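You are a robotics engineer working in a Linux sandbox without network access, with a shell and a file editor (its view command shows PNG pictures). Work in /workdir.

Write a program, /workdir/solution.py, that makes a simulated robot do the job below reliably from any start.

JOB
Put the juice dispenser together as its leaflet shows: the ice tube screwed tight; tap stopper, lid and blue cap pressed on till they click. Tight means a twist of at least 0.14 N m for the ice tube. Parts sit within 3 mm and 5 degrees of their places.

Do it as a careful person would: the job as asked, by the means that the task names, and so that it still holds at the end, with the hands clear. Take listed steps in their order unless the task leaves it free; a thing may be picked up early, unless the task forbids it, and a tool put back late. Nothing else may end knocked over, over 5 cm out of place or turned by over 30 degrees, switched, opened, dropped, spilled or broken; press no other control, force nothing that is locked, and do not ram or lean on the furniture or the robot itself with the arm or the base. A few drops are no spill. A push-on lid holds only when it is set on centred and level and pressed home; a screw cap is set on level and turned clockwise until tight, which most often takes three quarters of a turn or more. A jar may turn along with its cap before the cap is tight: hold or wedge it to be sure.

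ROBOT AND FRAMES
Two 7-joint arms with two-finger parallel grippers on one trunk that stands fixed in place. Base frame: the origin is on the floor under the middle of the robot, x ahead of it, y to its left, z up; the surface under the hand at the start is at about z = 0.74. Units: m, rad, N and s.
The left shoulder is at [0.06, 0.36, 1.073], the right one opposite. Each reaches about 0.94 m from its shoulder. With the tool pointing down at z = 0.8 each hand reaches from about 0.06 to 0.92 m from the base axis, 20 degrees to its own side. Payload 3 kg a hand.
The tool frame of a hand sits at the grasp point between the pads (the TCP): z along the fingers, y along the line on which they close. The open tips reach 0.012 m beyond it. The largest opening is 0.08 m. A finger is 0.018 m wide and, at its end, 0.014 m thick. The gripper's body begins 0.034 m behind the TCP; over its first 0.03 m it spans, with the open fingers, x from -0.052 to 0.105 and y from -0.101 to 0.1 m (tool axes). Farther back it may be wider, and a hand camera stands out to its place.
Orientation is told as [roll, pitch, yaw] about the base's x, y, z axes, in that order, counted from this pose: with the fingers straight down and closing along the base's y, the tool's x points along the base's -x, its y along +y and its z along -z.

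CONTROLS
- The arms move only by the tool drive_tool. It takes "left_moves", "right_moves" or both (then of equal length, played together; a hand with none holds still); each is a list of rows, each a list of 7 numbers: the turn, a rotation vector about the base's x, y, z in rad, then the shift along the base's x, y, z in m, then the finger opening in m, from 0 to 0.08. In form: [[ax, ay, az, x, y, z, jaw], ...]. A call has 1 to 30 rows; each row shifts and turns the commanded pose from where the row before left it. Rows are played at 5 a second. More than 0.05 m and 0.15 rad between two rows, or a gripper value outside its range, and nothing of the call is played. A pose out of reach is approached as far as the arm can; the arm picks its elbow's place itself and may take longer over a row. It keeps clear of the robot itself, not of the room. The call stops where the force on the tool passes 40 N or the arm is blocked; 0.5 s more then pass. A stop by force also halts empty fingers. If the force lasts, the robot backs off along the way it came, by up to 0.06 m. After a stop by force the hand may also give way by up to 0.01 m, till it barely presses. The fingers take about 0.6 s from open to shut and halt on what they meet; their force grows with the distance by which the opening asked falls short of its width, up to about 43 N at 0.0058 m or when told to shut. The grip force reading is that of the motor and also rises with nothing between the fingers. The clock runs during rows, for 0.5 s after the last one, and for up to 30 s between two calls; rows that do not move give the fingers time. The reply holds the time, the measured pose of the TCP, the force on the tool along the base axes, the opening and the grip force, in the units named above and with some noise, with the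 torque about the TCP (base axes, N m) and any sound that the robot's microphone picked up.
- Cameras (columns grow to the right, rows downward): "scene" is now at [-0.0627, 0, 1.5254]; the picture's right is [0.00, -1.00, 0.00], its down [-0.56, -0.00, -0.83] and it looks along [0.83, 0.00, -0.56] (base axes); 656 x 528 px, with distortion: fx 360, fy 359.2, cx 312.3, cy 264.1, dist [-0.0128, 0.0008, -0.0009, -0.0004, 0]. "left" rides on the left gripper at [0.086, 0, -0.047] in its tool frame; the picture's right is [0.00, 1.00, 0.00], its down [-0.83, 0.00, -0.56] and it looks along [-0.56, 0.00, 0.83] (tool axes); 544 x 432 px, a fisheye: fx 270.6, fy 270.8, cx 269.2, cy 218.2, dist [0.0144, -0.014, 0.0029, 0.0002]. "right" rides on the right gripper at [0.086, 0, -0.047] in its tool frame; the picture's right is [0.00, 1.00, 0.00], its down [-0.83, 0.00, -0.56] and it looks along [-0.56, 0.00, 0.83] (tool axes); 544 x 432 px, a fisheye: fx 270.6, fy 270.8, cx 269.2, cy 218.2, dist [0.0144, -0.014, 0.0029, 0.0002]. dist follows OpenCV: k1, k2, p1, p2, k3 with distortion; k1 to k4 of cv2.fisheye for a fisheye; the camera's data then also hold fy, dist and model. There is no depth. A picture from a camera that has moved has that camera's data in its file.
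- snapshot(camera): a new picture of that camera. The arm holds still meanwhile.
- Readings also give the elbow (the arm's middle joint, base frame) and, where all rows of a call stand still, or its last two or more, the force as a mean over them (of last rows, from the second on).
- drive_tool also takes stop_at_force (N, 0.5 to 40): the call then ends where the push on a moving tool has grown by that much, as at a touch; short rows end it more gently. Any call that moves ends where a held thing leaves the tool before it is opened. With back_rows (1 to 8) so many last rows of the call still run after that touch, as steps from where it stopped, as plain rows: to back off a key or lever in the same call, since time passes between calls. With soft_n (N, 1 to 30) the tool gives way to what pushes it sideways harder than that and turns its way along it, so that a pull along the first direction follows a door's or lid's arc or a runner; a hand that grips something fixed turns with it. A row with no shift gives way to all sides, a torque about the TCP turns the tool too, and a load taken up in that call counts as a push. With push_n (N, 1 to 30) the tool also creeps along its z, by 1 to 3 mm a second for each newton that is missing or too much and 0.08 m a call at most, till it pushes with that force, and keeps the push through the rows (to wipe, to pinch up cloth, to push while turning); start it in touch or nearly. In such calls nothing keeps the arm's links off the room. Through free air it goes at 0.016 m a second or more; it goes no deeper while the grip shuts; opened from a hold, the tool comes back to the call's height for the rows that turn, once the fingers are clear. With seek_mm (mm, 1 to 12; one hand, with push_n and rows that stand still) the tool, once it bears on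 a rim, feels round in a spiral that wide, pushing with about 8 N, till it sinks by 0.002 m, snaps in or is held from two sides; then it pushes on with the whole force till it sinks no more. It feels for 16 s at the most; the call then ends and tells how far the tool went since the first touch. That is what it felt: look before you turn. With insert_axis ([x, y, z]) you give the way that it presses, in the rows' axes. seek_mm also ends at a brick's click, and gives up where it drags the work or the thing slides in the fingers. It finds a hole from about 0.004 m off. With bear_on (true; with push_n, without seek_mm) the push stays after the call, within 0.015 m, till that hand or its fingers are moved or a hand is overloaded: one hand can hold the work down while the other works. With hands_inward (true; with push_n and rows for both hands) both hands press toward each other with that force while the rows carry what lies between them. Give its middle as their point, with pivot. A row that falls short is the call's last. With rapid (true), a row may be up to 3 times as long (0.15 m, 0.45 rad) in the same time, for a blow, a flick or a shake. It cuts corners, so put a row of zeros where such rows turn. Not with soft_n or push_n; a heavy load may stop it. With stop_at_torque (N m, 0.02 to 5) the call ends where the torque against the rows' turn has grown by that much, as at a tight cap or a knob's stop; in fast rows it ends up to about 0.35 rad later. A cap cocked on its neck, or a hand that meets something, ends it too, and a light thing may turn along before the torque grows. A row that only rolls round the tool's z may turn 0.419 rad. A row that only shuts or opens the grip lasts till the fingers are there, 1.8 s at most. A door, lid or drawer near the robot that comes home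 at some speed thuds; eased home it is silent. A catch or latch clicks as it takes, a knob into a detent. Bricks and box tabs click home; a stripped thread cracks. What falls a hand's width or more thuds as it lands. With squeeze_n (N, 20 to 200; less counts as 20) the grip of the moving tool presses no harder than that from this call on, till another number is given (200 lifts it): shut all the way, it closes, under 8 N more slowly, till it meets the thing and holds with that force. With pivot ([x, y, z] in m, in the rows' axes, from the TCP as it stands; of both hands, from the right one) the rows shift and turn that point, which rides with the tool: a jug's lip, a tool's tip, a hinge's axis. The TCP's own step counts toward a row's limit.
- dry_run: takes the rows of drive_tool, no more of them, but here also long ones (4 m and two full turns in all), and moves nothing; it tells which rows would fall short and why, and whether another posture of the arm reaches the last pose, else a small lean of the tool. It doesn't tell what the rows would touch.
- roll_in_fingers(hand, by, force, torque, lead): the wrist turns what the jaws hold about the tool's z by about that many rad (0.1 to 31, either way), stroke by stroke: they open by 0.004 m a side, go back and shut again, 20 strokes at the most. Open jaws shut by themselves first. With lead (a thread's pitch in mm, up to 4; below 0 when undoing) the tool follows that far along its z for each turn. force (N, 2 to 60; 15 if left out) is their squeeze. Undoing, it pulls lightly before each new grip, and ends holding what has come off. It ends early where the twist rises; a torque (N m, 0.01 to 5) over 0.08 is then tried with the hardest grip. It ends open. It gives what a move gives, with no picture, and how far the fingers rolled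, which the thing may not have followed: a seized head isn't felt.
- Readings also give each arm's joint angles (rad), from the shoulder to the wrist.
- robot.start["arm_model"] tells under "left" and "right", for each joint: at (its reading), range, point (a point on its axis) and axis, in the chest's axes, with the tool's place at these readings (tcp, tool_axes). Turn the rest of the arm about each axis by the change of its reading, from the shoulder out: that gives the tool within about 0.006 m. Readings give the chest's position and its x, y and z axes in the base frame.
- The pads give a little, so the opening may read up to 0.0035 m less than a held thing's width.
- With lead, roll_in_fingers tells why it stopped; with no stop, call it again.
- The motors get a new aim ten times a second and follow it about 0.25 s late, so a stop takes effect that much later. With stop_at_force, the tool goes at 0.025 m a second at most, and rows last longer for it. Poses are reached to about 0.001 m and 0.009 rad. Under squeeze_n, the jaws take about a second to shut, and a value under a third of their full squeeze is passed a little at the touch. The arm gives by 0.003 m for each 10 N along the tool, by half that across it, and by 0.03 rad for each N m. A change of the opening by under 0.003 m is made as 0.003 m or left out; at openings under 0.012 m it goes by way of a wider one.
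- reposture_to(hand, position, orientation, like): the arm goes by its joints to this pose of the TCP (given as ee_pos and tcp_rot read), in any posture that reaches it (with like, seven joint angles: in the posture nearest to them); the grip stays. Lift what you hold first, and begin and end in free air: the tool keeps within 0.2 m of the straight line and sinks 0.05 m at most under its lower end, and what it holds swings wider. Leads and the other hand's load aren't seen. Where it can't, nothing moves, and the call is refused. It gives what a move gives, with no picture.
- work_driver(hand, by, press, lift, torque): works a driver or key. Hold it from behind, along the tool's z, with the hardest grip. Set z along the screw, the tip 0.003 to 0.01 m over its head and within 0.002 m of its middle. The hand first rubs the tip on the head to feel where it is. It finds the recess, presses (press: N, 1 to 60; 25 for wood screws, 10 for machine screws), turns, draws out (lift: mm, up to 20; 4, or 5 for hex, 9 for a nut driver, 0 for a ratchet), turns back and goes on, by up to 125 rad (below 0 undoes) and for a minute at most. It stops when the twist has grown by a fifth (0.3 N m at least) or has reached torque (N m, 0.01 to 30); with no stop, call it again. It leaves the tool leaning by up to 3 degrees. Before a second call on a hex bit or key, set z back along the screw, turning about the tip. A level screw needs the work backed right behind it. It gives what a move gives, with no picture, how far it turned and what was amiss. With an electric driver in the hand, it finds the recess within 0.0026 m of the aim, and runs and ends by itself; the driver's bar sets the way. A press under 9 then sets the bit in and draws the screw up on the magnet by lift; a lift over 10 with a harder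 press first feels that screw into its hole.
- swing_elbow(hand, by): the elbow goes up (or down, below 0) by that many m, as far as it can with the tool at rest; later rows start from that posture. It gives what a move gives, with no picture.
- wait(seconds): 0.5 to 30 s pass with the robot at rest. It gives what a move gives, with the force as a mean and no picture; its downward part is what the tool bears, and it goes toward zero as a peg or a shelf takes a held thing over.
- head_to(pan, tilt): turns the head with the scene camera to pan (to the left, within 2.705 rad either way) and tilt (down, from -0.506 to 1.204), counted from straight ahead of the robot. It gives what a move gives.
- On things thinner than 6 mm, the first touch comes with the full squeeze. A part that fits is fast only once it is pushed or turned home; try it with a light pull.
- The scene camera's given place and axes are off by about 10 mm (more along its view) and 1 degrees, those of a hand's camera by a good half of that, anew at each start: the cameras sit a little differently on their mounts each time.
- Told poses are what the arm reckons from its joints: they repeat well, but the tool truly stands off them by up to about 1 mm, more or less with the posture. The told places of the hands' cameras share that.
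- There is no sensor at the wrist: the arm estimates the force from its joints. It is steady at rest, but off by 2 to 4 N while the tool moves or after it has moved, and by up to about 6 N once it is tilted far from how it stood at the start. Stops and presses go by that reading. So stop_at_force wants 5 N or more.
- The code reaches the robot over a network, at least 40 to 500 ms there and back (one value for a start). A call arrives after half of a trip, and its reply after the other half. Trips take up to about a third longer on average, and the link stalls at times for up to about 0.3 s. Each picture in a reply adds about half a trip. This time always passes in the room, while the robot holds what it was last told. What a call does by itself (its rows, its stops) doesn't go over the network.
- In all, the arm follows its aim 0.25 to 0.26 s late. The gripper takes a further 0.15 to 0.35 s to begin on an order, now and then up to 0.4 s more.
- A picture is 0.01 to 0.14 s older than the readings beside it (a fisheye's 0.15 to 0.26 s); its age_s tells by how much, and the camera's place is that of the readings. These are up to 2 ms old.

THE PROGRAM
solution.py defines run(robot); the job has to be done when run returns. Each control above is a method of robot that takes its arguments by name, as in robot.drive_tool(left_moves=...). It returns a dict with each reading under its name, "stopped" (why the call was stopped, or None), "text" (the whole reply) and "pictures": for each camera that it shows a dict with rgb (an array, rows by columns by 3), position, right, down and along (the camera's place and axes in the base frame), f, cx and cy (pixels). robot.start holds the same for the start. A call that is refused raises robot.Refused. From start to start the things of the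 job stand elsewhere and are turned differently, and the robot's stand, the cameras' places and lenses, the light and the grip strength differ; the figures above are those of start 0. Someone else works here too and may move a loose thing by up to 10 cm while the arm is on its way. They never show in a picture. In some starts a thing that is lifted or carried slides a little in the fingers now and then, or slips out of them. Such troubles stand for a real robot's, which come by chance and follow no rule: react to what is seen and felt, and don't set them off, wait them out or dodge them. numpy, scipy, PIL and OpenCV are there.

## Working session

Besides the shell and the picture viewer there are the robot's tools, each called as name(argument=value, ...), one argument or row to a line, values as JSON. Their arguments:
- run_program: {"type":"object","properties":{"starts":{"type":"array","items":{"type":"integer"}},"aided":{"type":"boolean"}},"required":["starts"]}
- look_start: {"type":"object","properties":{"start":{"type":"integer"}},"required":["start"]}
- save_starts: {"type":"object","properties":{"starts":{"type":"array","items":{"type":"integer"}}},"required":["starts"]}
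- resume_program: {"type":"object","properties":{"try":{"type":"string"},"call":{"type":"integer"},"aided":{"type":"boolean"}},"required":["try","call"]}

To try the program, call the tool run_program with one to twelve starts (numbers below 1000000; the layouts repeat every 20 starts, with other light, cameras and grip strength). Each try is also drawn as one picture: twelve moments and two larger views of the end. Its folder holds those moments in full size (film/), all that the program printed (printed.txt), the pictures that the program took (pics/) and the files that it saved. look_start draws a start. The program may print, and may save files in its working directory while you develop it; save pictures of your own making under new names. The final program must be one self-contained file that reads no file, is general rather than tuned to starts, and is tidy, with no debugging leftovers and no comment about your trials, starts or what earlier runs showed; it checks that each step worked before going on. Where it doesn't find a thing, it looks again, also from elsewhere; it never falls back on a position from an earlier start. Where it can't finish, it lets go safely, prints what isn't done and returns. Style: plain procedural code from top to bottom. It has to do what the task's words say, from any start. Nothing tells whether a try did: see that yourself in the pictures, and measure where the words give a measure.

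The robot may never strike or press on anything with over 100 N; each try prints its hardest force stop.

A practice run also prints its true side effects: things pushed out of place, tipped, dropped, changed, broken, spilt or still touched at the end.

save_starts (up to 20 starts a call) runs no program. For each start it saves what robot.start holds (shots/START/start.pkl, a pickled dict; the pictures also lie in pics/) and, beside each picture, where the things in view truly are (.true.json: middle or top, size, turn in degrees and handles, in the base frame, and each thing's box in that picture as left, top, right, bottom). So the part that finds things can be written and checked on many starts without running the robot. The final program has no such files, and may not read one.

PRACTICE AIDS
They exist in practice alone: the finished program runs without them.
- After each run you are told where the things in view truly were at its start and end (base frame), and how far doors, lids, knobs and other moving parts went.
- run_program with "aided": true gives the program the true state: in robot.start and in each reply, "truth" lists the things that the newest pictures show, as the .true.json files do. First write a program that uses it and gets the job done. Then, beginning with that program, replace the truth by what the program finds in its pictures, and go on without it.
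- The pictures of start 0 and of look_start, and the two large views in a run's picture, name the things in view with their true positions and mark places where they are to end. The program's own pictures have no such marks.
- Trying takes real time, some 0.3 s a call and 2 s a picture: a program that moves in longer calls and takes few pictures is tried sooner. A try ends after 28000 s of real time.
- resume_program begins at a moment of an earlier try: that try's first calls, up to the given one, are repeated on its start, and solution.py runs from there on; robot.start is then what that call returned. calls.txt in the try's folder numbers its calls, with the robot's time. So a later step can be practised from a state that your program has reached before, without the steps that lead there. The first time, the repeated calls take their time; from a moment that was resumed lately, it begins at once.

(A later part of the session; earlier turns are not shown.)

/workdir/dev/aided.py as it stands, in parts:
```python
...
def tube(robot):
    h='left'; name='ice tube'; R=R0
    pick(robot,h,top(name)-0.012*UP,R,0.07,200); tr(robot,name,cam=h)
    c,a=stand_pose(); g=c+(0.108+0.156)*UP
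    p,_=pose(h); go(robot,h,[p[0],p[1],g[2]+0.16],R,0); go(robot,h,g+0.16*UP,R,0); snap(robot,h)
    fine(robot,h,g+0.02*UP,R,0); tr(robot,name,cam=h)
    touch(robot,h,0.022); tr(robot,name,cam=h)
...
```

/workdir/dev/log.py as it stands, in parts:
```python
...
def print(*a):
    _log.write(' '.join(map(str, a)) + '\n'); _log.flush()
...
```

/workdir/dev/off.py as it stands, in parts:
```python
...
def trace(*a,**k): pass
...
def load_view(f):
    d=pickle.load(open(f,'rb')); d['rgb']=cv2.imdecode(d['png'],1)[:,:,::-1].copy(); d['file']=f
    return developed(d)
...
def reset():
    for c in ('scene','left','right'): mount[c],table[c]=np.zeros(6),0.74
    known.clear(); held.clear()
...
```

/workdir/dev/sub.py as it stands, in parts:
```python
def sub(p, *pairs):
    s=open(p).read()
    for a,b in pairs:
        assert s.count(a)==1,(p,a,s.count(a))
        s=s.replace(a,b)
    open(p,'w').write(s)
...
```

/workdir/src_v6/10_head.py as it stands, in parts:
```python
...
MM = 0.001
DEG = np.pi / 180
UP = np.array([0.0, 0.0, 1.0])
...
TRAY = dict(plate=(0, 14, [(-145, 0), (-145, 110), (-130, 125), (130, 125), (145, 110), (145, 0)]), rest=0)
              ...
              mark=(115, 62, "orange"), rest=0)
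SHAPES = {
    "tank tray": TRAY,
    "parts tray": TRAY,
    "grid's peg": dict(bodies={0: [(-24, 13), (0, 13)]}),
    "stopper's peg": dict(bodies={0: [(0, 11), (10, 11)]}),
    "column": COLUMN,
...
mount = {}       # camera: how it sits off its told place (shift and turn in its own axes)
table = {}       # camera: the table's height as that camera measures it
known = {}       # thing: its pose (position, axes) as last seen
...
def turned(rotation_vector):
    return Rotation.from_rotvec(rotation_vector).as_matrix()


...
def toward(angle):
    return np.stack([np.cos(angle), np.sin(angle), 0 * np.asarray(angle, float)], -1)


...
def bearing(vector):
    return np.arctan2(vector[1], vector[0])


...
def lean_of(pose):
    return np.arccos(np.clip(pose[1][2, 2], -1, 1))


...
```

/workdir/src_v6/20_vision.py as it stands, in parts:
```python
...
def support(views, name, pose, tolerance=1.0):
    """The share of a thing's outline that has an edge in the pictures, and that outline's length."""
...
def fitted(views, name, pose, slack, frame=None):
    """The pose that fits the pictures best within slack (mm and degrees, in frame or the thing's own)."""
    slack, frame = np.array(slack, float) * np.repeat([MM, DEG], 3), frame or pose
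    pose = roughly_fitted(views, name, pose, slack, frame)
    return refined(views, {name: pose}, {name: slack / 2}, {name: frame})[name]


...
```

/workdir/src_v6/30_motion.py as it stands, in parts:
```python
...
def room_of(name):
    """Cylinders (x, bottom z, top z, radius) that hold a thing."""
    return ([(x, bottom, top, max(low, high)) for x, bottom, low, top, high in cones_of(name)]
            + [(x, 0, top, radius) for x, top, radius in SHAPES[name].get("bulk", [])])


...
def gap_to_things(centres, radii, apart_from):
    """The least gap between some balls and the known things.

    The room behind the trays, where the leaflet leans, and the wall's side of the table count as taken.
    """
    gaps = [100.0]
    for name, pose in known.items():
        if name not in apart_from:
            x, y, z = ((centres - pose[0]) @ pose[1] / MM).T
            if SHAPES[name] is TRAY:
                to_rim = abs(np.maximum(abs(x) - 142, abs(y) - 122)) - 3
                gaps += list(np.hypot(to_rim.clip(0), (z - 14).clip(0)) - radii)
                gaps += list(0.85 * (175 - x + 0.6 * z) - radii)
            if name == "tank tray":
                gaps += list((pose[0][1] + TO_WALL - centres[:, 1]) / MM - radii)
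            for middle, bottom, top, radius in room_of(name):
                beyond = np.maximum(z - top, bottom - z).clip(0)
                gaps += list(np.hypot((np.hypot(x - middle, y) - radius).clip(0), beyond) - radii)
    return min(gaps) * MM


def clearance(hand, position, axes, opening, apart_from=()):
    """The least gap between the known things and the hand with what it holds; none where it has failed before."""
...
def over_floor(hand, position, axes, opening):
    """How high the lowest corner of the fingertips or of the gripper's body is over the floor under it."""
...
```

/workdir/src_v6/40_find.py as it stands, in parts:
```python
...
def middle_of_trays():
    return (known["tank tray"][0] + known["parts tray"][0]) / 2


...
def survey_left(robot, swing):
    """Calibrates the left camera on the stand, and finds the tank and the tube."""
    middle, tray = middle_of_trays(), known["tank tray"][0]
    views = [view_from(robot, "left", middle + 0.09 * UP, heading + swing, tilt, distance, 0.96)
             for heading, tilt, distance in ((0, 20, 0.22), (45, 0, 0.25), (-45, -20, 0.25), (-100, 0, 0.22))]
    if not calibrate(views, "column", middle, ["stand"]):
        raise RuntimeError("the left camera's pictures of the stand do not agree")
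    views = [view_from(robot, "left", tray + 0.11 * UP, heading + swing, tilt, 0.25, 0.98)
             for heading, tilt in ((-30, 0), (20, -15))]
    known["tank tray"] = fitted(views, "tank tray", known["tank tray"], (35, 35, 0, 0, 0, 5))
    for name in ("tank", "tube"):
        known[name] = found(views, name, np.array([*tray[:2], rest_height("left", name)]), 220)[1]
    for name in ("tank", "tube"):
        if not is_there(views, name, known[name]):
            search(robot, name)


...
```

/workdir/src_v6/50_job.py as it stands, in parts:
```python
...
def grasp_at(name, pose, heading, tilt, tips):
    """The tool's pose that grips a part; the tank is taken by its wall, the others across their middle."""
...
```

```bash
cd /workdir; cat dev/t13.py; cat dev/t16.py; python3 dev/t16.py 049_start314 | grep -v bottle; python3 dev/t13.py 049_start314 36 37 38 39
```

```text
import sys; sys.path.insert(0,'dev')
from off import *
run=sys.argv[1]; ims=[]
for i in sys.argv[2:]:
    v=load_view('runs/%s/view%03d.pkl'%(run,int(i)))
    for e in v['truth']:
        if e['name'] in ('tap stopper','drip grid','ice tube cap'): print(i,e['name'],np.round(e['centre'],3),e['tilt'])
    im=v['rgb'][::-1,::-1,::-1].copy(); cv2.putText(im,i,(5,20),0,0.7,(0,255,255),2); ims.append(im)
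rows=[np.hstack(ims[k:k+3]+[ims[0]*0]*(3-len(ims[k:k+3]))) for k in range(0,len(ims),3)]
cv2.imwrite('dev/a.png',np.vstack(rows))
import sys,pickle,glob,numpy as np
run=sys.argv[1]; last={}
for f in sorted(glob.glob(f'runs/{run}/view*.pkl')):
    d=pickle.load(open(f,'rb'))
    for e in d['truth']:
        s=(np.array(e['centre']),e['yaw'],e['tilt']); o=last.get(e['name'])
        if (o is None and '-a' in sys.argv) or o is not None and (np.linalg.norm(o[0]-s[0])>0.0025 or abs(o[2]-s[2])>3 or abs(o[1]-s[1])>3): print(f[-7:-4],e['name'],s)
        if o is None or np.linalg.norm(o[0]-s[0])>0.0025 or abs(o[2]-s[2])>3 or abs(o[1]-s[1])>3: last[e['name']]=s
012 dispenser stand (array([0.468, 0.214, 0.808]), -67.0, 0)
014 drip cup (array([0.361, 0.166, 0.828]), -69.0, 0)
015 drip cup (array([0.411, 0.19 , 0.779]), -69.0, 1)
016 drip cup (array([0.411, 0.19 , 0.762]), -69.0, 0)
018 drip grid (array([0.361, 0.169, 0.838]), -21.0, 0)
019 drip grid (array([0.411, 0.19 , 0.79 ]), -20.0, 1)
020 drip grid (array([0.411, 0.19 , 0.771]), -20.0, 0)
022 dispenser tank (array([0.455, 0.276, 0.982]), -66.0, 1)
023 dispenser tank (array([0.479, 0.219, 0.954]), -67.0, 0)
024 dispenser tank (array([0.478, 0.219, 0.912]), -67.0, 0)
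026 tap stopper (array([0.381, 0.174, 0.925]), -68.0, 0)
027 tap stopper (array([0.41, 0.19, 0.91]), -67.0, 1)
028 tap stopper (array([0.411, 0.191, 0.882]), -67.0, 0)
029 ice tube (array([0.498, 0.229, 1.085]), -105.0, 0)
030 ice tube (array([0.5  , 0.227, 0.957]), -105.0, 0)
031 dispenser stand (array([0.466, 0.216, 0.808]), -69.0, 0)
031 drip cup (array([0.408, 0.193, 0.762]), -70.0, 0)
031 drip grid (array([0.409, 0.193, 0.771]), -22.0, 0)
031 dispenser tank (array([0.478, 0.22 , 0.912]), -71.0, 0)
031 tap stopper (array([0.408, 0.195, 0.882]), -71.0, 0)
031 ice tube (array([0.5  , 0.227, 0.934]), -108.0, 0)
032 dispenser lid (array([0.593, 0.133, 0.758]), -52.0, 3)
032 dispenser leaflet (array([0.746, 0.269, 0.873]), -82.0, 0)
36 drip grid [0.41 0.19 0.77] 0
36 tap stopper [0.41 0.2  0.88] 0
36 ice tube cap [ 0.47 -0.12  0.75] 0
37 drip grid [0.41 0.19 0.77] 0
37 tap stopper [0.41 0.2  0.88] 0
37 ice tube cap [ 0.47 -0.12  0.75] 0
38 drip grid [0.41 0.19 0.77] 0
38 tap stopper [0.41 0.2  0.88] 0
38 ice tube cap [ 0.47 -0.12  0.75] 0
39 drip grid [0.41 0.19 0.77] 0
39 tap stopper [0.41 0.2  0.88] 0
39 ice tube cap [ 0.47 -0.12  0.75] 0
```

View /workdir/dev/a.png

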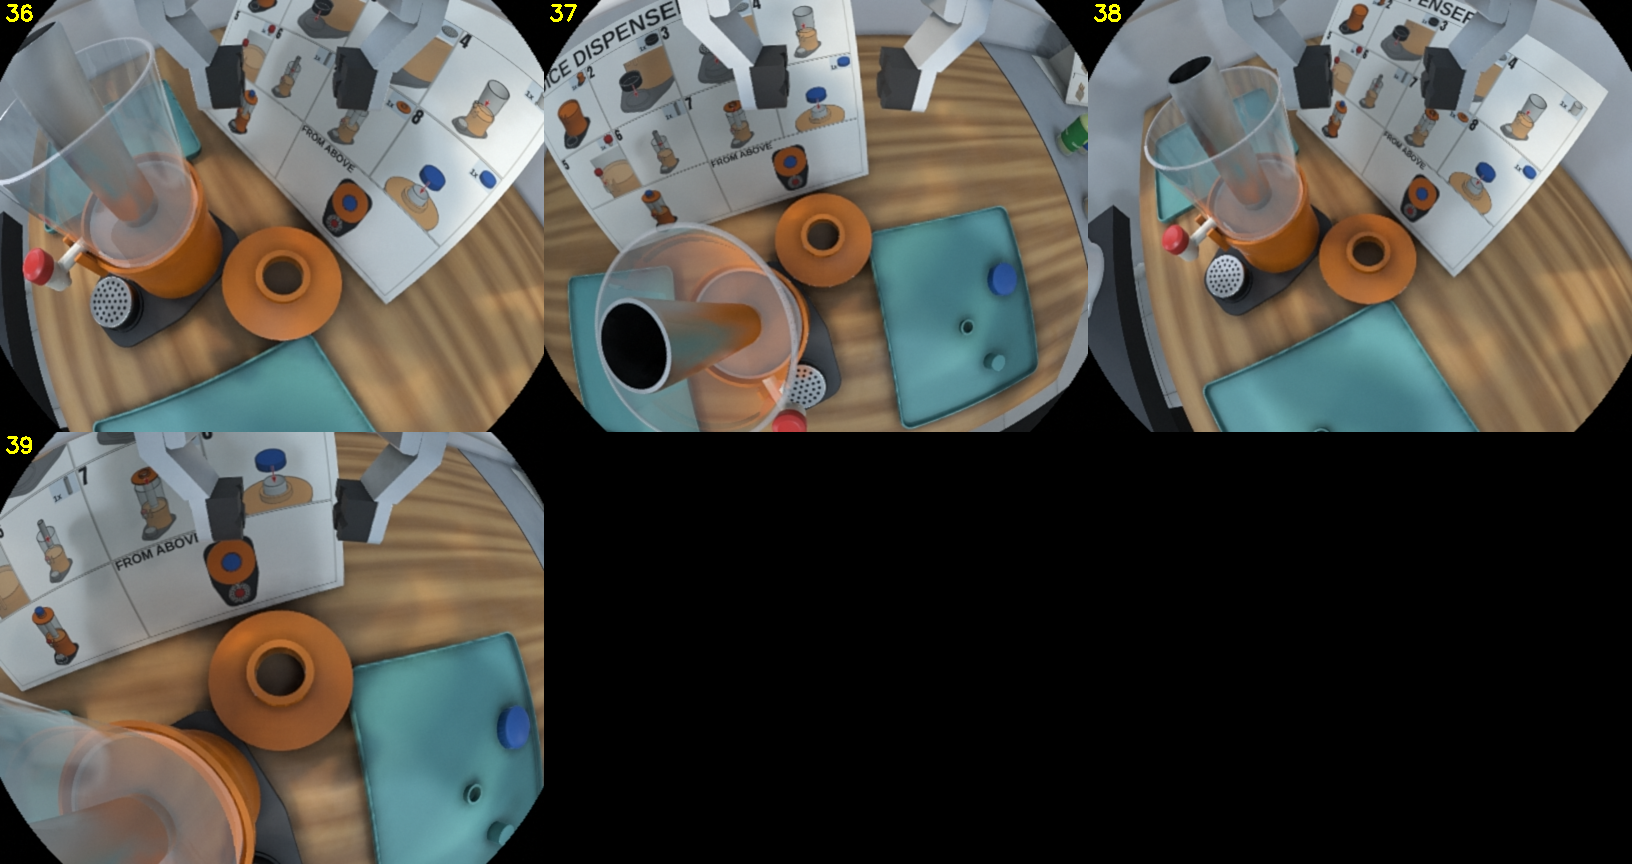

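```bash
cd /workdir; cat dev/off.py
```

```text
import sys, glob, pickle, time, json
import numpy as np, cv2
sys.path.insert(0,'dev')
src=''.join(open(f).read() for f in sorted(glob.glob('src/*.py')))
def trace(*a,**k): pass
exec(compile(src,'src','exec'))
np.set_printoptions(precision=2,suppress=True,linewidth=170)
TN={'stand':'dispenser stand','cup':'drip cup','grid':'drip grid','tank':'dispenser tank','stopper':'tap stopper','tube':'ice tube','lid':'dispenser lid','cap':'ice tube cap','parts tray':'dispenser parts tray','tank tray':'dispenser tank tray'}
def true_pose(truth,name):
    t=[e for e in truth if e['name']==TN[name]]
    if not t: return None
    t=t[0]; a=np.radians(t['yaw']-90); c=np.array([*t['centre'][:2],t['foot_top_z'][0]])
    c=c-{'stand':0.035,'tank':0.0235}.get(name,0)*toward(a)
    return c,turned(a*UP)
def load_view(f):
    d=pickle.load(open(f,'rb')); d['rgb']=cv2.imdecode(d['png'],1)[:,:,::-1].copy(); d['file']=f
    return developed(d)
def load_run(d): return [load_view(f) for f in sorted(glob.glob(d+'/**/view*.pkl',recursive=True))]
def reset():
    for c in ('scene','left','right'): mount[c],table[c]=np.zeros(6),0.74
    known.clear(); held.clear()
def draw(view,poses,sc=2,crop=None):
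    im=cv2.resize(view['rgb'][:,:,::-1],None,fx=sc,fy=sc,interpolation=cv2.INTER_CUBIC); allu=[]
    for n,p in poses.items():
        e=edges_near(view,n,p,3)
        if not e: continue
        hit=(e[3]*np.exp(-0.5*e[4]**2)).max(1)
        u=(pixels(view,e[0])+0.5)*sc-0.5; allu.append(u)
        for q,h in zip(u,hit): cv2.circle(im,(int(round(q[0]*4)),int(round(q[1]*4))),4,(0,255,0) if h>0.45 else (255,0,255),-1,cv2.LINE_AA,2)
    if crop and allu:
        u=np.vstack(allu); lo=np.maximum(u.min(0)-crop,0).astype(int); hi=(u.max(0)+crop).astype(int); im=im[lo[1]:hi[1],lo[0]:hi[0]]
    return im[::-1,::-1].copy() if view['camera']!='scene' else im
from vis import tile
def newheld(h): return {k:(dict(name=g[0],pose=g[1]) if isinstance(g,tuple) else g) for k,g in h.items()}
```

```bash
cd /workdir; cat > dev/t25.py <<'E'
import sys; sys.path.insert(0,'dev')
from off import *
import off
v=load_view('runs/049_start314/view040.pkl')
v=load_view('runs/049_start314/view039.pkl')
reset(); known.update(v['known']); mount.update(v['mount']); table.update(v['table'])
print({k:(np.round(p[0]*1000),round(lean_of(p)/DEG)) for k,p in known.items()})
name='lid'; hand='right'
G=off.gap_to_things
def mk(foot,yaw,slope):
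    def gap(centres,radii,apart_from):
        gaps=[100.0]
        for n,pose in known.items():
            if n not in apart_from:
                x,y,z=((centres-pose[0])@pose[1]/MM).T
                if SHAPES[n] is TRAY:
                    to_rim=abs(np.maximum(abs(x)-142,abs(y)-122))-3
                    gaps+=list(np.hypot(to_rim.clip(0),(z-14).clip(0))-radii)
                for middle,bottom,top,radius in room_of(n):
                    beyond=np.maximum(z-top,bottom-z).clip(0)
                    gaps+=list(np.hypot((np.hypot(x-middle,y)-radius).clip(0),beyond)-radii)
        x,y,z=((centres-foot)@turned(yaw*UP)/MM).T
        gaps+=list((-x+slope*z)/np.hypot(1,slope)-radii)
        return min(gaps)*MM
    return gap
for label,g in (('now',G),('true',mk(np.array([0.746-0.0965,0.269-0.013,0.74]),8*DEG,0.6)),('none',mk(np.array([2,0.269,0.74]),8*DEG,0.6))):
    off.gap_to_things=g
    for opening in (72,64):
      out=[]
      for tilt in (-40,-30,-20,-10,0,10,20,27,32):
        best=max((min(clearance(hand,*grasp_at(name,known[name],h*DEG,tilt*DEG,19.5),opening*MM,(name,))/MM,8+3*over_floor(hand,*grasp_at(name,known[name],h*DEG,tilt*DEG,19.5),opening*MM)/MM),h) for h in range(-135,225,3))
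        out.append((tilt,round(best[0]),best[1]))
      print(label,opening,out)
E
python3 dev/t25.py
```

```text
{'tank tray': (array([445., 479., 740.]), 0), 'parts tray': (array([444., -49., 740.]), 0), 'stand': (array([501., 227., 740.]), 0), 'tank': (array([501., 227., 845.]), 0), 'tube': (array([501., 227., 850.]), 0), 'cup': (array([412., 188., 752.]), 0), 'grid': (array([412., 188., 766.]), 0), 'stopper': (array([412., 189., 867.]), 0), 'cap': (array([ 474., -124.,  744.]), 0), "grid's peg": (array([357., -79., 767.]), 0), "stopper's peg": (array([424., -44., 743.]), 0), 'lid': (array([591., 133., 743.]), 3)}
now 72 [(-40, -9, -117), (-30, -12, -114), (-20, -10, 6), (-10, -6, -12), (0, -14, 147), (10, -20, 84), (20, -16, 75), (27, -13, 72), (32, -10, 69)]
now 64 [(-40, -9, -117), (-30, -12, -114), (-20, -10, 6), (-10, -6, -12), (0, -14, 147), (10, -20, 84), (20, -16, 75), (27, -13, 72), (32, -10, 69)]
true 72 [(-40, 16, -99), (-30, 14, -90), (-20, 10, -87), (-10, 3, -84), (0, -14, 177), (10, 14, 108), (20, 14, 99), (27, 14, 96), (32, 16, 90)]
true 64 [(-40, 16, -99), (-30, 14, -90), (-20, 10, -87), (-10, 3, -84), (0, -14, 177), (10, 14, 108), (20, 14, 99), (27, 14, 96), (32, 16, 90)]
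none 72 [(-40, 20, -51), (-30, 18, -87), (-20, 10, -87), (-10, 3, -84), (0, -14, 177), (10, 15, 111), (20, 35, 120), (27, 37, 117), (32, 36, 120)]
none 64 [(-40, 20, -51), (-30, 18, -87), (-20, 10, -87), (-10, 3, -84), (0, -14, 177), (10, 15, 111), (20, 35, 120), (27, 37, 117), (32, 36, 123)]
```

```bash
cd /workdir; ls -d runs/*/ | while read d; do [ -f $d/view010.pkl ] && echo -n "$(basename $d) "; done; echo; python3 dev/t13.py 049_start314 0 1 2 3 4 5 6 7 8 9 10 11 >/dev/null
```

```text
014_start0 014_start12 014_start17 014_start2 014_start5 014_start8 015_start1 015_start3 016_start1 016_start3 017_start1 017_start3 018_start1 018_start3 019_start1 019_start3 020_start1 020_start8 021_start0 021_start10 021_start2 021_start4 021_start5 021_start6 021_start7 021_start9 022_start11 022_start2 022_start5 022_start7 023_start11 023_start12 023_start13 023_start14 023_start15 023_start16 023_start17 023_start18 023_start19 023_start2 023_start21 023_start3 025_start16 025_start3 026_start16 026_start4 027_start24 027_start36 028_start24 028_start36 029_start24 029_start36 030_start36 031_start204 031_start208 031_start215 031_start216 032_start220 032_start221 032_start222 032_start223 032_start224 032_start225 032_start226 032_start227 032_start228 032_start229 032_start230 032_start231 033_start232 033_start233 033_start234 033_start235 033_start236 033_start237 033_start238 033_start239 033_start240 034_start241 034_start243 034_start248 034_start256 035_start260 035_start261 035_start262 035_start263 035_start264 035_start265 036_start260 036_start261 036_start262 036_start263 036_start264 036_start265 037_start261 037_start264 037_start266 037_start267 039_start1001 039_start1006 043_start1001 043_start1006 045_start1001 045_start1006 046_start1001 046_start1003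 046_start1006 046_start1009 049_start304 049_start308 049_start312 049_start313 049_start314 049_start315 049_start316 049_start317 049_start318 049_start319 049_start321 049_start326 Traceback (most recent call last):
  File "/workdir/dev/t13.py", line 9, in <module>
    rows=[np.hstack(ims[k:k+3]+[ims[0]*0]*(3-len(ims[k:k+3]))) for k in range(0,len(ims),3)]
          ~~~~~~~~~^^^^^^^^^^^^^^^^^^^^^^^^^^^^^^^^^^^^^^^^^^^
    return _nx.concatenate(arrs, 1, dtype=dtype, casting=casting)
           ~~~~~~~~~~~~~~~^^^^^^^^^^^^^^^^^^^^^^^^^^^^^^^^^^^^^^^
ValueError: all the input array dimensions except for the concatenation axis must match exactly, but along dimension 0, the array at index 0 has size 528 and the array at index 1 has size 432
```

View /workdir/dev/a.png

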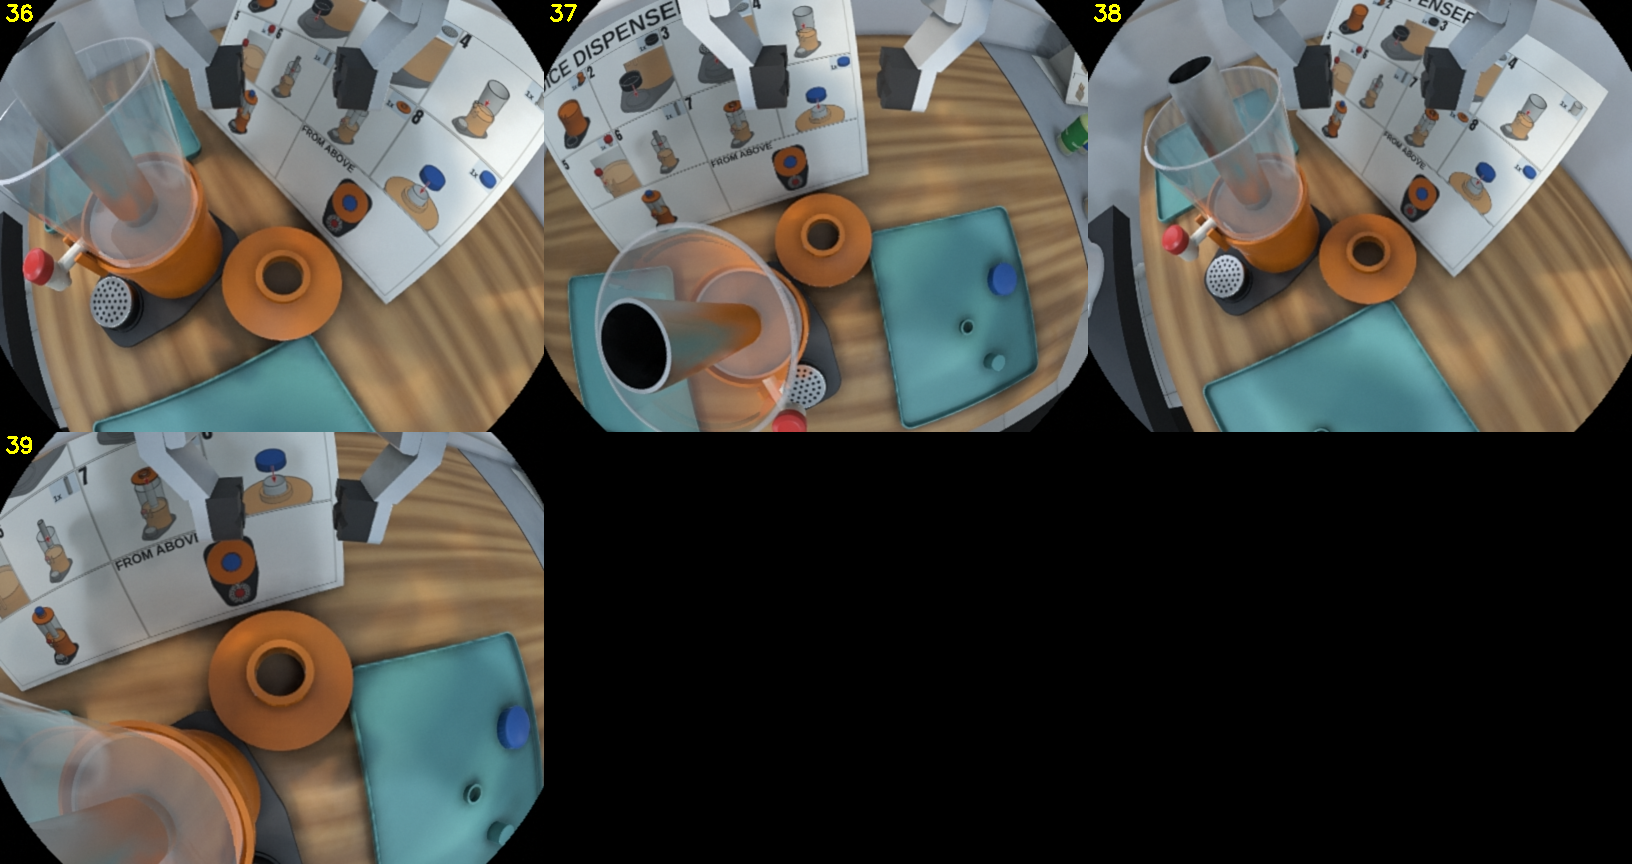

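```bash
cd /workdir; python3 dev/t13.py 049_start314 1 2 3 4 5 6 7 8 9 >/dev/null; python3 - <<'E'
import cv2
im=cv2.imread('/workdir/dev/a.png'); cv2.imwrite('/workdir/dev/a.png',cv2.resize(im,None,fx=0.75,fy=0.75,interpolation=cv2.INTER_AREA))
E
```

```text
(no output)
```

View /workdir/dev/a.png

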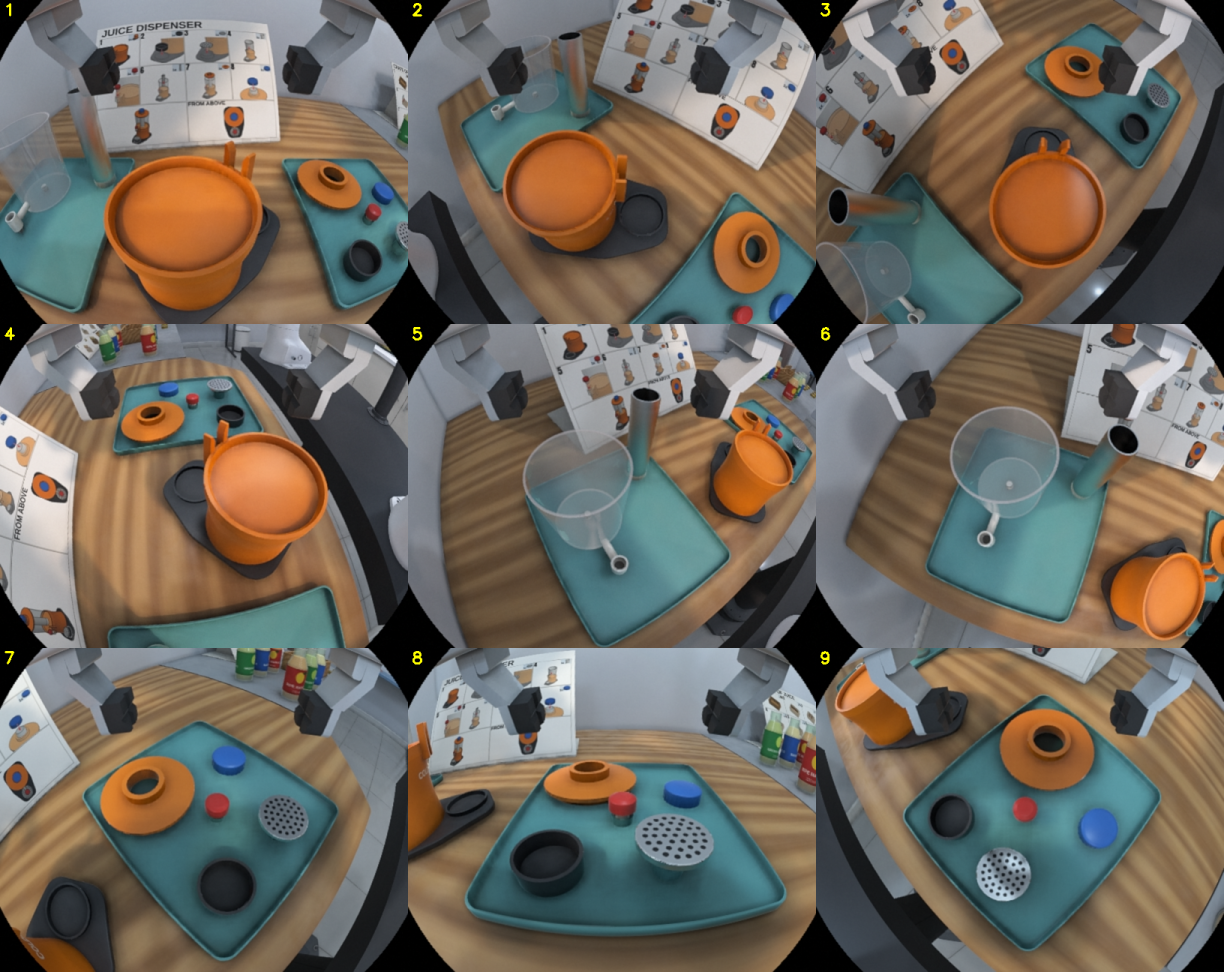

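```bash
cd /workdir; cat > dev/t26.py <<'E'
import sys; sys.path.insert(0,'dev')
from off import *
T={1:(783,66,-89),2:(743,42,-83),3:(849,141,-81),4:(771,140,-92),5:(729,250,-93),6:(774,58,-90),7:(740,129,-99),9:(798,166,-94),10:(745,233,-83),11:(730,114,-90),12:(754,196,-95),13:(859,205,-84),14:(742,268,-83),15:(799,185,-90),16:(801,78,-95),17:(828,37,-86),18:(786,178,-84),19:(838,90,-87)}
def shape(tx,tz,z0=2):
    c=[(0,-210,z0),(0,210,z0),(tx,210,tz),(tx,-210,tz)]
    SHAPES['leaflet']=dict(rods=[(a,b,0,0) for a,b in zip(c,c[1:]+c[:1])])
def load(run):
    vs=[load_view('runs/%s/view%03d.pkl'%(run,i)) for i in range(1,8)]
    vs=[v for v in vs if v['camera']=='left']
    last=load_view(sorted(glob.glob('runs/%s/view*.pkl'%run))[:13][-1])
    reset(); mount.update(last['mount']); table.update(last['table']); known.update(vs[-1]['known'])
    return vs
def tp(L):
    x,y,a=T[L]; a=(a+90)*DEG
    return np.array([x*MM,y*MM,0.74])-0.0965*toward(a),turned(a*UP)
if __name__=='__main__':
  for run in ('049_start314','049_start313','049_start312'):
    vs=load(run)[:6]; L=int(run.split('start')[1])%20
    for tx in (115,120,125,130,135,140,150,160):
        shape(tx,265)
        p=fitted(vs,'leaflet',tp(L),(12,12,0,0,0,2))
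        print(run,tx,(p[0]-tp(L)[0])/MM,support(vs,'leaflet',p))
E
python3 dev/t26.py
```

```text
049_start314 115 [1.74 0.04 0.  ] (np.float64(0.7065291591471191), np.float64(2584.988916162122))
049_start314 120 [ 1.77 -0.15  0.  ] (np.float64(0.7283801701297126), np.float64(2586.1962852124393))
049_start314 125 [ 1.76 -0.17  0.  ] (np.float64(0.7515661884759057), np.float64(2589.7474792904486))
049_start314 130 [ 1.76 -0.25  0.  ] (np.float64(0.7748909651754499), np.float64(2591.892049394847))
049_start314 135 [ 1.73 -0.38  0.  ] (np.float64(0.8043737981759594), np.float64(2595.6290002399132))
049_start314 140 [ 1.73 -0.51  0.  ] (np.float64(0.8375237449698134), np.float64(2602.035955394025))
049_start314 150 [ 1.73 -1.53  0.  ] (np.float64(0.819421093038074), np.float64(2607.037920565033))
049_start314 160 [ 2.03 -3.14  0.  ] (np.float64(0.7817193982596093), np.float64(2610.7238423968147))
049_start313 115 [1.08 0.15 0.  ] (np.float64(0.7142157453579434), np.float64(1932.717385161929))
049_start313 120 [ 1.14 -0.34  0.  ] (np.float64(0.7355391650673005), np.float64(1927.1945315427897))
049_start313 125 [1.08 0.15 0.  ] (np.float64(0.7558882878638535), np.float64(1932.7271845621501))
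049_start313 130 [1.06 0.1  0.  ] (np.float64(0.7739189371169868), np.float64(1936.0408704492945))
049_start313 135 [1.   0.44 0.  ] (np.float64(0.7995099291662423), np.float64(1939.2888402908288))
049_start313 140 [0.95 0.73 0.  ] (np.float64(0.8361771270951018), np.float64(1942.6030019732484))
049_start313 150 [0.83 0.91 0.  ] (np.float64(0.8625941588480412), np.float64(1948.60207676901))
049_start313 160 [0.84 1.92 0.  ] (np.float64(0.780191013365992), np.float64(1958.0640351607176))
049_start312 115 [ 0.1  -1.12  0.  ] (np.float64(0.6760374017091055), np.float64(2099.9681301801475))
049_start312 120 [ 0.08 -1.19  0.  ] (np.float64(0.6991223203428898), np.float64(2103.0216803650615))
049_start312 125 [ 0.1 -1.3  0. ] (np.float64(0.7211203180169902), np.float64(2106.2343939776397))
049_start312 130 [ 0.09 -1.38  0.  ] (np.float64(0.7491282227370383), np.float64(2108.0834536795846))
049_start312 135 [ 0.06 -1.45  0.  ] (np.float64(0.78098249601683), np.float64(2103.1687502890804))
049_start312 140 [ 0.   -1.55  0.  ] (np.float64(0.8125764690098304), np.float64(2103.4886927235293))
049_start312 150 [-0.34 -1.75  0.  ] (np.float64(0.8559991498105302), np.float64(2118.053115396618))
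049_start312 160 [-0.38 -2.08  0.  ] (np.float64(0.7923473738104494), np.float64(2117.208592527817))
```

```bash
cd /workdir; cat > dev/t27.py <<'E'
import sys; sys.path.insert(0,'dev')
from t26 import *
shape(146,265)
runs=[r.split('/')[1] for r in sorted(glob.glob('runs/0[34]*')) if len(glob.glob(r+'/view*.pkl'))>12 and r.split('/')[1][:3] in ('031','032','033','034','035','049','046')]
for run in runs:
    L=int(run.split('start')[1])%20
    try: vs=load(run)[:4]
    except Exception as e: print(run,e); continue
    if len(vs)<4: continue
    t=time.time()
    p=middle_of_trays()+[0.2,0,0],np.eye(3)
    p=np.array([*p[0][:2],table['left']]),p[1]
    p0=p
    p=fitted(vs,'leaflet',p,(35,120,0,0,0,12))
    s1=support(vs,'leaflet',p)[0]
    q=fitted(vs,'leaflet',p,(15,60,0,0,0,3))
    s2=support(vs,'leaflet',q)[0]
    ref=tp(L) if L in T else p0
    print(run,L,((p[0]-ref[0])/MM)[:2],round((bearing(p[1][:,0])-bearing(ref[1][:,0]))/DEG,1),round(s1,2),'|',((q[0]-ref[0])/MM)[:2],round(s2,2),round(time.time()-t,1))
E
python3 dev/t27.py
```

```text
031_start204 4 [  -1.67 -107.99] 0.4 0.62 | [  -1.65 -108.74] 0.61 0.3
031_start208 8 [-27.95 -26.74] 8.0 0.87 | [-27.95 -26.75] 0.87 0.2
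031_start215 15 [1.31 1.83] -0.3 0.9 | [1.31 1.84] 0.9 0.2
031_start216 16 [-0.2  -0.28] -0.5 0.88 | [-0.19 -0.26] 0.88 0.2
032_start220 0 [-26.64   0.15] -7.1 0.61 | [-26.49   0.6 ] 0.61 0.2
032_start221 1 [2.68 3.01] 0.1 0.86 | [2.67 3.01] 0.86 0.2
032_start222 2 [-0.69  0.59] -0.6 0.93 | [-0.69  0.59] 0.93 0.2
032_start223 3 [0.8  2.17] -0.6 0.87 | [0.79 2.18] 0.87 0.2
032_start224 4 [ 1.51 -1.54] 0.1 0.86 | [ 1.51 -1.55] 0.86 0.2
032_start225 5 [ 1.26 -2.8 ] 0.2 0.85 | [ 1.25 -2.79] 0.85 0.3
032_start226 6 [0.52 1.53] -0.3 0.84 | [0.53 1.57] 0.84 0.3
032_start227 7 [ 1.87 -0.67] -0.0 0.86 | [ 1.87 -0.69] 0.86 0.2
032_start228 8 [-31.22 -71.5 ] 8.2 0.9 | [-31.22 -71.51] 0.9 0.2
032_start229 9 [0.32 1.61] 0.2 0.88 | [0.31 1.31] 0.87 0.2
032_start230 10 [0.79 0.82] 0.1 0.89 | [0.79 0.82] 0.89 0.2
032_start231 11 [1.97 0.83] 0.1 0.91 | [1.97 0.83] 0.91 0.2
033_start232 12 [ 2.12 -1.94] -0.2 0.88 | [ 2.12 -1.94] 0.88 0.2
033_start233 13 [1.63 2.65] 0.0 0.87 | [1.63 2.61] 0.87 0.2
033_start234 14 [2.25 0.05] 1.0 0.83 | [2.25 0.04] 0.83 0.2
033_start235 15 [1.7  1.44] -0.2 0.91 | [1.7  1.44] 0.91 0.2
033_start236 16 [-0.13 -0.87] -0.3 0.9 | [-0.14 -0.92] 0.9 0.2
033_start237 17 [0.45 1.2 ] -0.7 0.92 | [0.45 1.2 ] 0.92 0.2
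033_start238 18 [ 1.01 -1.72] -0.1 0.86 | [ 1.02 -1.66] 0.86 0.3
033_start239 19 [0.44 0.3 ] -0.9 0.91 | [0.44 0.3 ] 0.91 0.2
033_start240 0 [-10.11 -20.27] -7.5 0.61 | [-10.11 -20.26] 0.61 0.2
034_start241 1 [2.12 2.36] -0.3 0.86 | [2.12 2.34] 0.86 0.3
034_start243 3 [0.69 1.66] -0.8 0.87 | [0.69 1.67] 0.87 0.3
034_start248 8 [-33.85 -60.7 ] 7.6 0.92 | [-33.85 -60.7 ] 0.92 0.3
034_start256 16 [0.59 1.82] -0.1 0.82 | [0.65 1.83] 0.82 0.3
035_start260 0 [-19.48  82.03] -6.9 0.89 | [-19.49  82.03] 0.89 0.3
035_start261 1 [2.18 2.83] 0.1 0.88 | [2.18 2.86] 0.88 0.2
035_start262 2 [0.07 1.65] -0.5 0.87 | [0.07 1.65] 0.87 0.3
035_start263 3 [2.26 1.31] -0.6 0.87 | [2.26 1.31] 0.87 0.2
035_start264 4 [  -3.26 -108.97] 0.5 0.62 | [  -3.25 -108.75] 0.62 0.3
035_start265 5 [ 1.05 -2.54] 0.1 0.86 | [ 1.07 -2.48] 0.86 0.2
046_start1001 1 [1.68 2.37] -0.2 0.89 | [1.68 2.35] 0.9 0.3
046_start1003 3 [2.08 3.08] -0.1 0.84 | [2.09 3.1 ] 0.84 0.2
046_start1006 6 [1.76 2.16] -0.3 0.9 | [1.76 2.17] 0.9 0.2
046_start1009 9 [ 1.71 -3.2 ] -0.7 0.84 | [ 1.71 -3.19] 0.84 0.3
049_start304 4 [  -2.42 -105.57] 0.9 0.6 | [  -2.43 -105.65] 0.6 0.2
049_start308 8 [-18.35 -48.44] 8.0 0.88 | [-18.34 -48.44] 0.88 0.2
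049_start312 12 [ 0.78 -1.99] 0.0 0.85 | [ 0.78 -2.  ] 0.85 0.2
049_start313 13 [1.29 1.18] -0.2 0.87 | [1.28 1.18] 0.87 0.2
049_start314 14 [ 1.57 -1.48] 0.5 0.84 | [ 1.56 -1.43] 0.84 0.3
049_start315 15 [3.14 1.19] -0.6 0.86 | [3.13 1.18] 0.86 0.2
049_start316 16 [0.73 1.26] -0.0 0.83 | [0.74 1.26] 0.83 0.2
049_start317 17 [1.5  2.87] -0.5 0.93 | [1.5  2.88] 0.93 0.2
049_start318 18 [ 0.62 -0.85] -0.2 0.9 | [ 0.62 -0.85] 0.9 0.2
049_start319 19 [1.65 1.52] -0.7 0.91 | [1.64 1.52] 0.91 0.2
049_start321 1 [-3.07 -7.28] -1.9 0.65 | [ 5.55 -4.46] 0.7 0.2
049_start326 6 [0.86 1.17] -0.5 0.88 | [0.86 1.21] 0.88 0.2
```

```bash
cd /workdir; python3 - <<'E'
exec(open('dev/sub.py').read())
sub('src/10_head.py',
('''SHAPES = {
    "tank tray": TRAY,''','''LEAFLET = [(0, -210, 2), (0, 210, 2), (146, 210, 265), (146, -210, 265)]  # corners, from the middle of its foot
SHAPES = {
    "leaflet": dict(rods=[(LEAFLET[index - 1], LEAFLET[index], 0, 0) for index in range(4)]),
    "tank tray": TRAY,'''))
sub('src/30_motion.py',
('''    """The least gap between some balls and the known things.

    The room behind the trays, where the leaflet leans, and the wall's side of the table count as taken.
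    """
''','''    """The least gap between some balls and the known things; the wall's side of the table counts as taken."""
'''),
('''                gaps += list(0.85 * (175 - x + 0.6 * z) - radii)
''','''            if name == "leaflet":
                gaps += list(np.hypot((0.48 * z - 0.88 * x - 5).clip(0), (abs(y) - 220).clip(0)) - radii)
'''))
sub('src/40_find.py',
('''    """Calibrates the left camera on the stand, and finds the tank and the tube."""''','''    """Calibrates the left camera on the stand, and finds the leaflet, the tank and the tube."""'''),
('''        raise RuntimeError("the left camera's pictures of the stand do not agree")
''','''        raise RuntimeError("the left camera's pictures of the stand do not agree")
    poses = [fitted(views, "leaflet", (middle + [0.19, sideways, 0], np.eye(3)), (45, 60, 0, 0, 0, 12))
             for sideways in (-0.1, -0.05, 0, 0.05, 0.1)]
    known["leaflet"] = max(poses, key=lambda pose: support(views, "leaflet", pose)[0])
    trace("leaflet", "leaflet", known["leaflet"], share=support(views, "leaflet", known["leaflet"])[0])
'''))
E
cat > dev/t27.py <<'E'
import sys; sys.path.insert(0,'dev')
from t26 import *
runs=[r.split('/')[1] for r in sorted(glob.glob('runs/0[34]*')) if len(glob.glob(r+'/view*.pkl'))>12 and r.split('/')[1][:3] in ('031','032','033','034','035','049','046')]
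for run in runs:
    L=int(run.split('start')[1])%20
    vs=load(run)[:4]
    known.update(vs[0]['known'])
    middle=middle_of_trays()
    poses = [fitted(vs, "leaflet", (middle + [0.19, sideways, 0], np.eye(3)), (45, 60, 0, 0, 0, 12)) for sideways in (-0.1, -0.05, 0, 0.05, 0.1)]
    p=max(poses, key=lambda pose: support(vs, "leaflet", pose)[0])
    ref=tp(L) if L in T else (middle + [0.19, 0, 0], np.eye(3))
    s=support(vs,'leaflet',p)[0]
    if s<0.8 or np.linalg.norm(p[0]-ref[0])>0.006: print(run,L,((p[0]-ref[0])/MM),round((bearing(p[1][:,0])-bearing(ref[1][:,0]))/DEG,1),round(s,2))
E
python3 dev/t27.py; grep -n "agree\|mount\|found stand\|^\[view" runs/049_start316/trace.txt | head -24;  grep -n "agree\|mount\|found stand\|^\[view" runs/049_start321/trace.txt | head -24
```

```text
031_start208 8 [-18.2  -26.86   0.  ] 8.0 0.86
032_start220 0 [ -3.36 107.55   0.  ] -7.0 0.89
032_start228 8 [-20.99 -71.39   0.  ] 8.3 0.89
033_start240 0 [13.85 85.5   0.  ] -7.4 0.86
034_start248 8 [-23.39 -60.51   0.  ] 7.7 0.9
035_start260 0 [-9.21 81.94  0.  ] -6.9 0.88
049_start308 8 [ -7.9  -48.26   0.  ] 8.1 0.89
049_start321 1 [ 3.31 -4.8   0.  ] -2.0 0.75
1:[view 0 scene t=8 call 7]
2:[view 1 left t=12 call 10]
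3:[view 2 left t=16 call 13]
4:[view 3 left t=21 call 16]
5:[view 4 left t=25 call 19]
6:  found stand ERR(7.9 0.4 1.1) yaw -1.5 score=1.09 share=0.48
7:Trouble: the left camera's pictures of the stand do not agree
8:[view 5 left t=35 call 22]
9:[view 6 left t=39 call 25]
10:[view 7 left t=44 call 28]
11:[view 8 left t=49 call 31]
12:  found stand ERR(-0.1 -2.0 -1.0) yaw 0.3 score=1.32 share=0.56
13:Trouble: the left camera's pictures of the stand do not agree
14:[view 9 left t=57 call 34]
15:[view 10 left t=61 call 37]
16:[view 11 left t=67 call 40]
17:[view 12 left t=71 call 43]
18:  found stand ERR(0.2 0.0 0.2) yaw -0.1 score=1.25 share=0.79
19:  mount left  shift=(-5.3 6.1 -5.7) turn=(0.0 0.1 -0.0) rough=0.48 table=739.84
20:[view 13 left t=80 call 47]
21:[view 14 left t=84 call 50]
26:[view 15 right t=98 call 55]
27:[view 16 right t=102 call 58]
28:[view 17 right t=107 call 62]
1:[view 0 scene t=11 call 8]
2:[view 1 scene t=15 call 11]
3:[view 2 left t=20 call 14]
4:[view 3 left t=25 call 17]
5:[view 4 left t=32 call 20]
6:[view 5 left t=37 call 23]
7:  found stand ERR(3.9 0.5 1.5) yaw -0.7 score=1.20 share=0.54
8:Trouble: the left camera's pictures of the stand do not agree
9:[view 6 left t=47 call 26]
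10:[view 7 left t=52 call 29]
11:[view 8 left t=58 call 32]
12:[view 9 left t=64 call 35]
13:  found stand ERR(4.0 0.6 0.8) yaw -1.0 score=1.18 share=0.53
14:Trouble: the left camera's pictures of the stand do not agree
15:[view 10 left t=74 call 38]
16:[view 11 left t=78 call 41]
17:[view 12 left t=84 call 44]
18:[view 13 left t=90 call 47]
19:  found stand ERR(-0.0 0.7 -0.2) yaw -0.2 score=1.26 share=0.82
20:  mount left  shift=(-3.7 7.8 -8.8) turn=(-0.4 0.0 -0.1) rough=0.31 table=739.60
21:[view 14 left t=100 call 51]
22:[view 15 left t=105 call 54]
27:[view 16 right t=120 call 59]
28:[view 17 right t=125 call 62]
```

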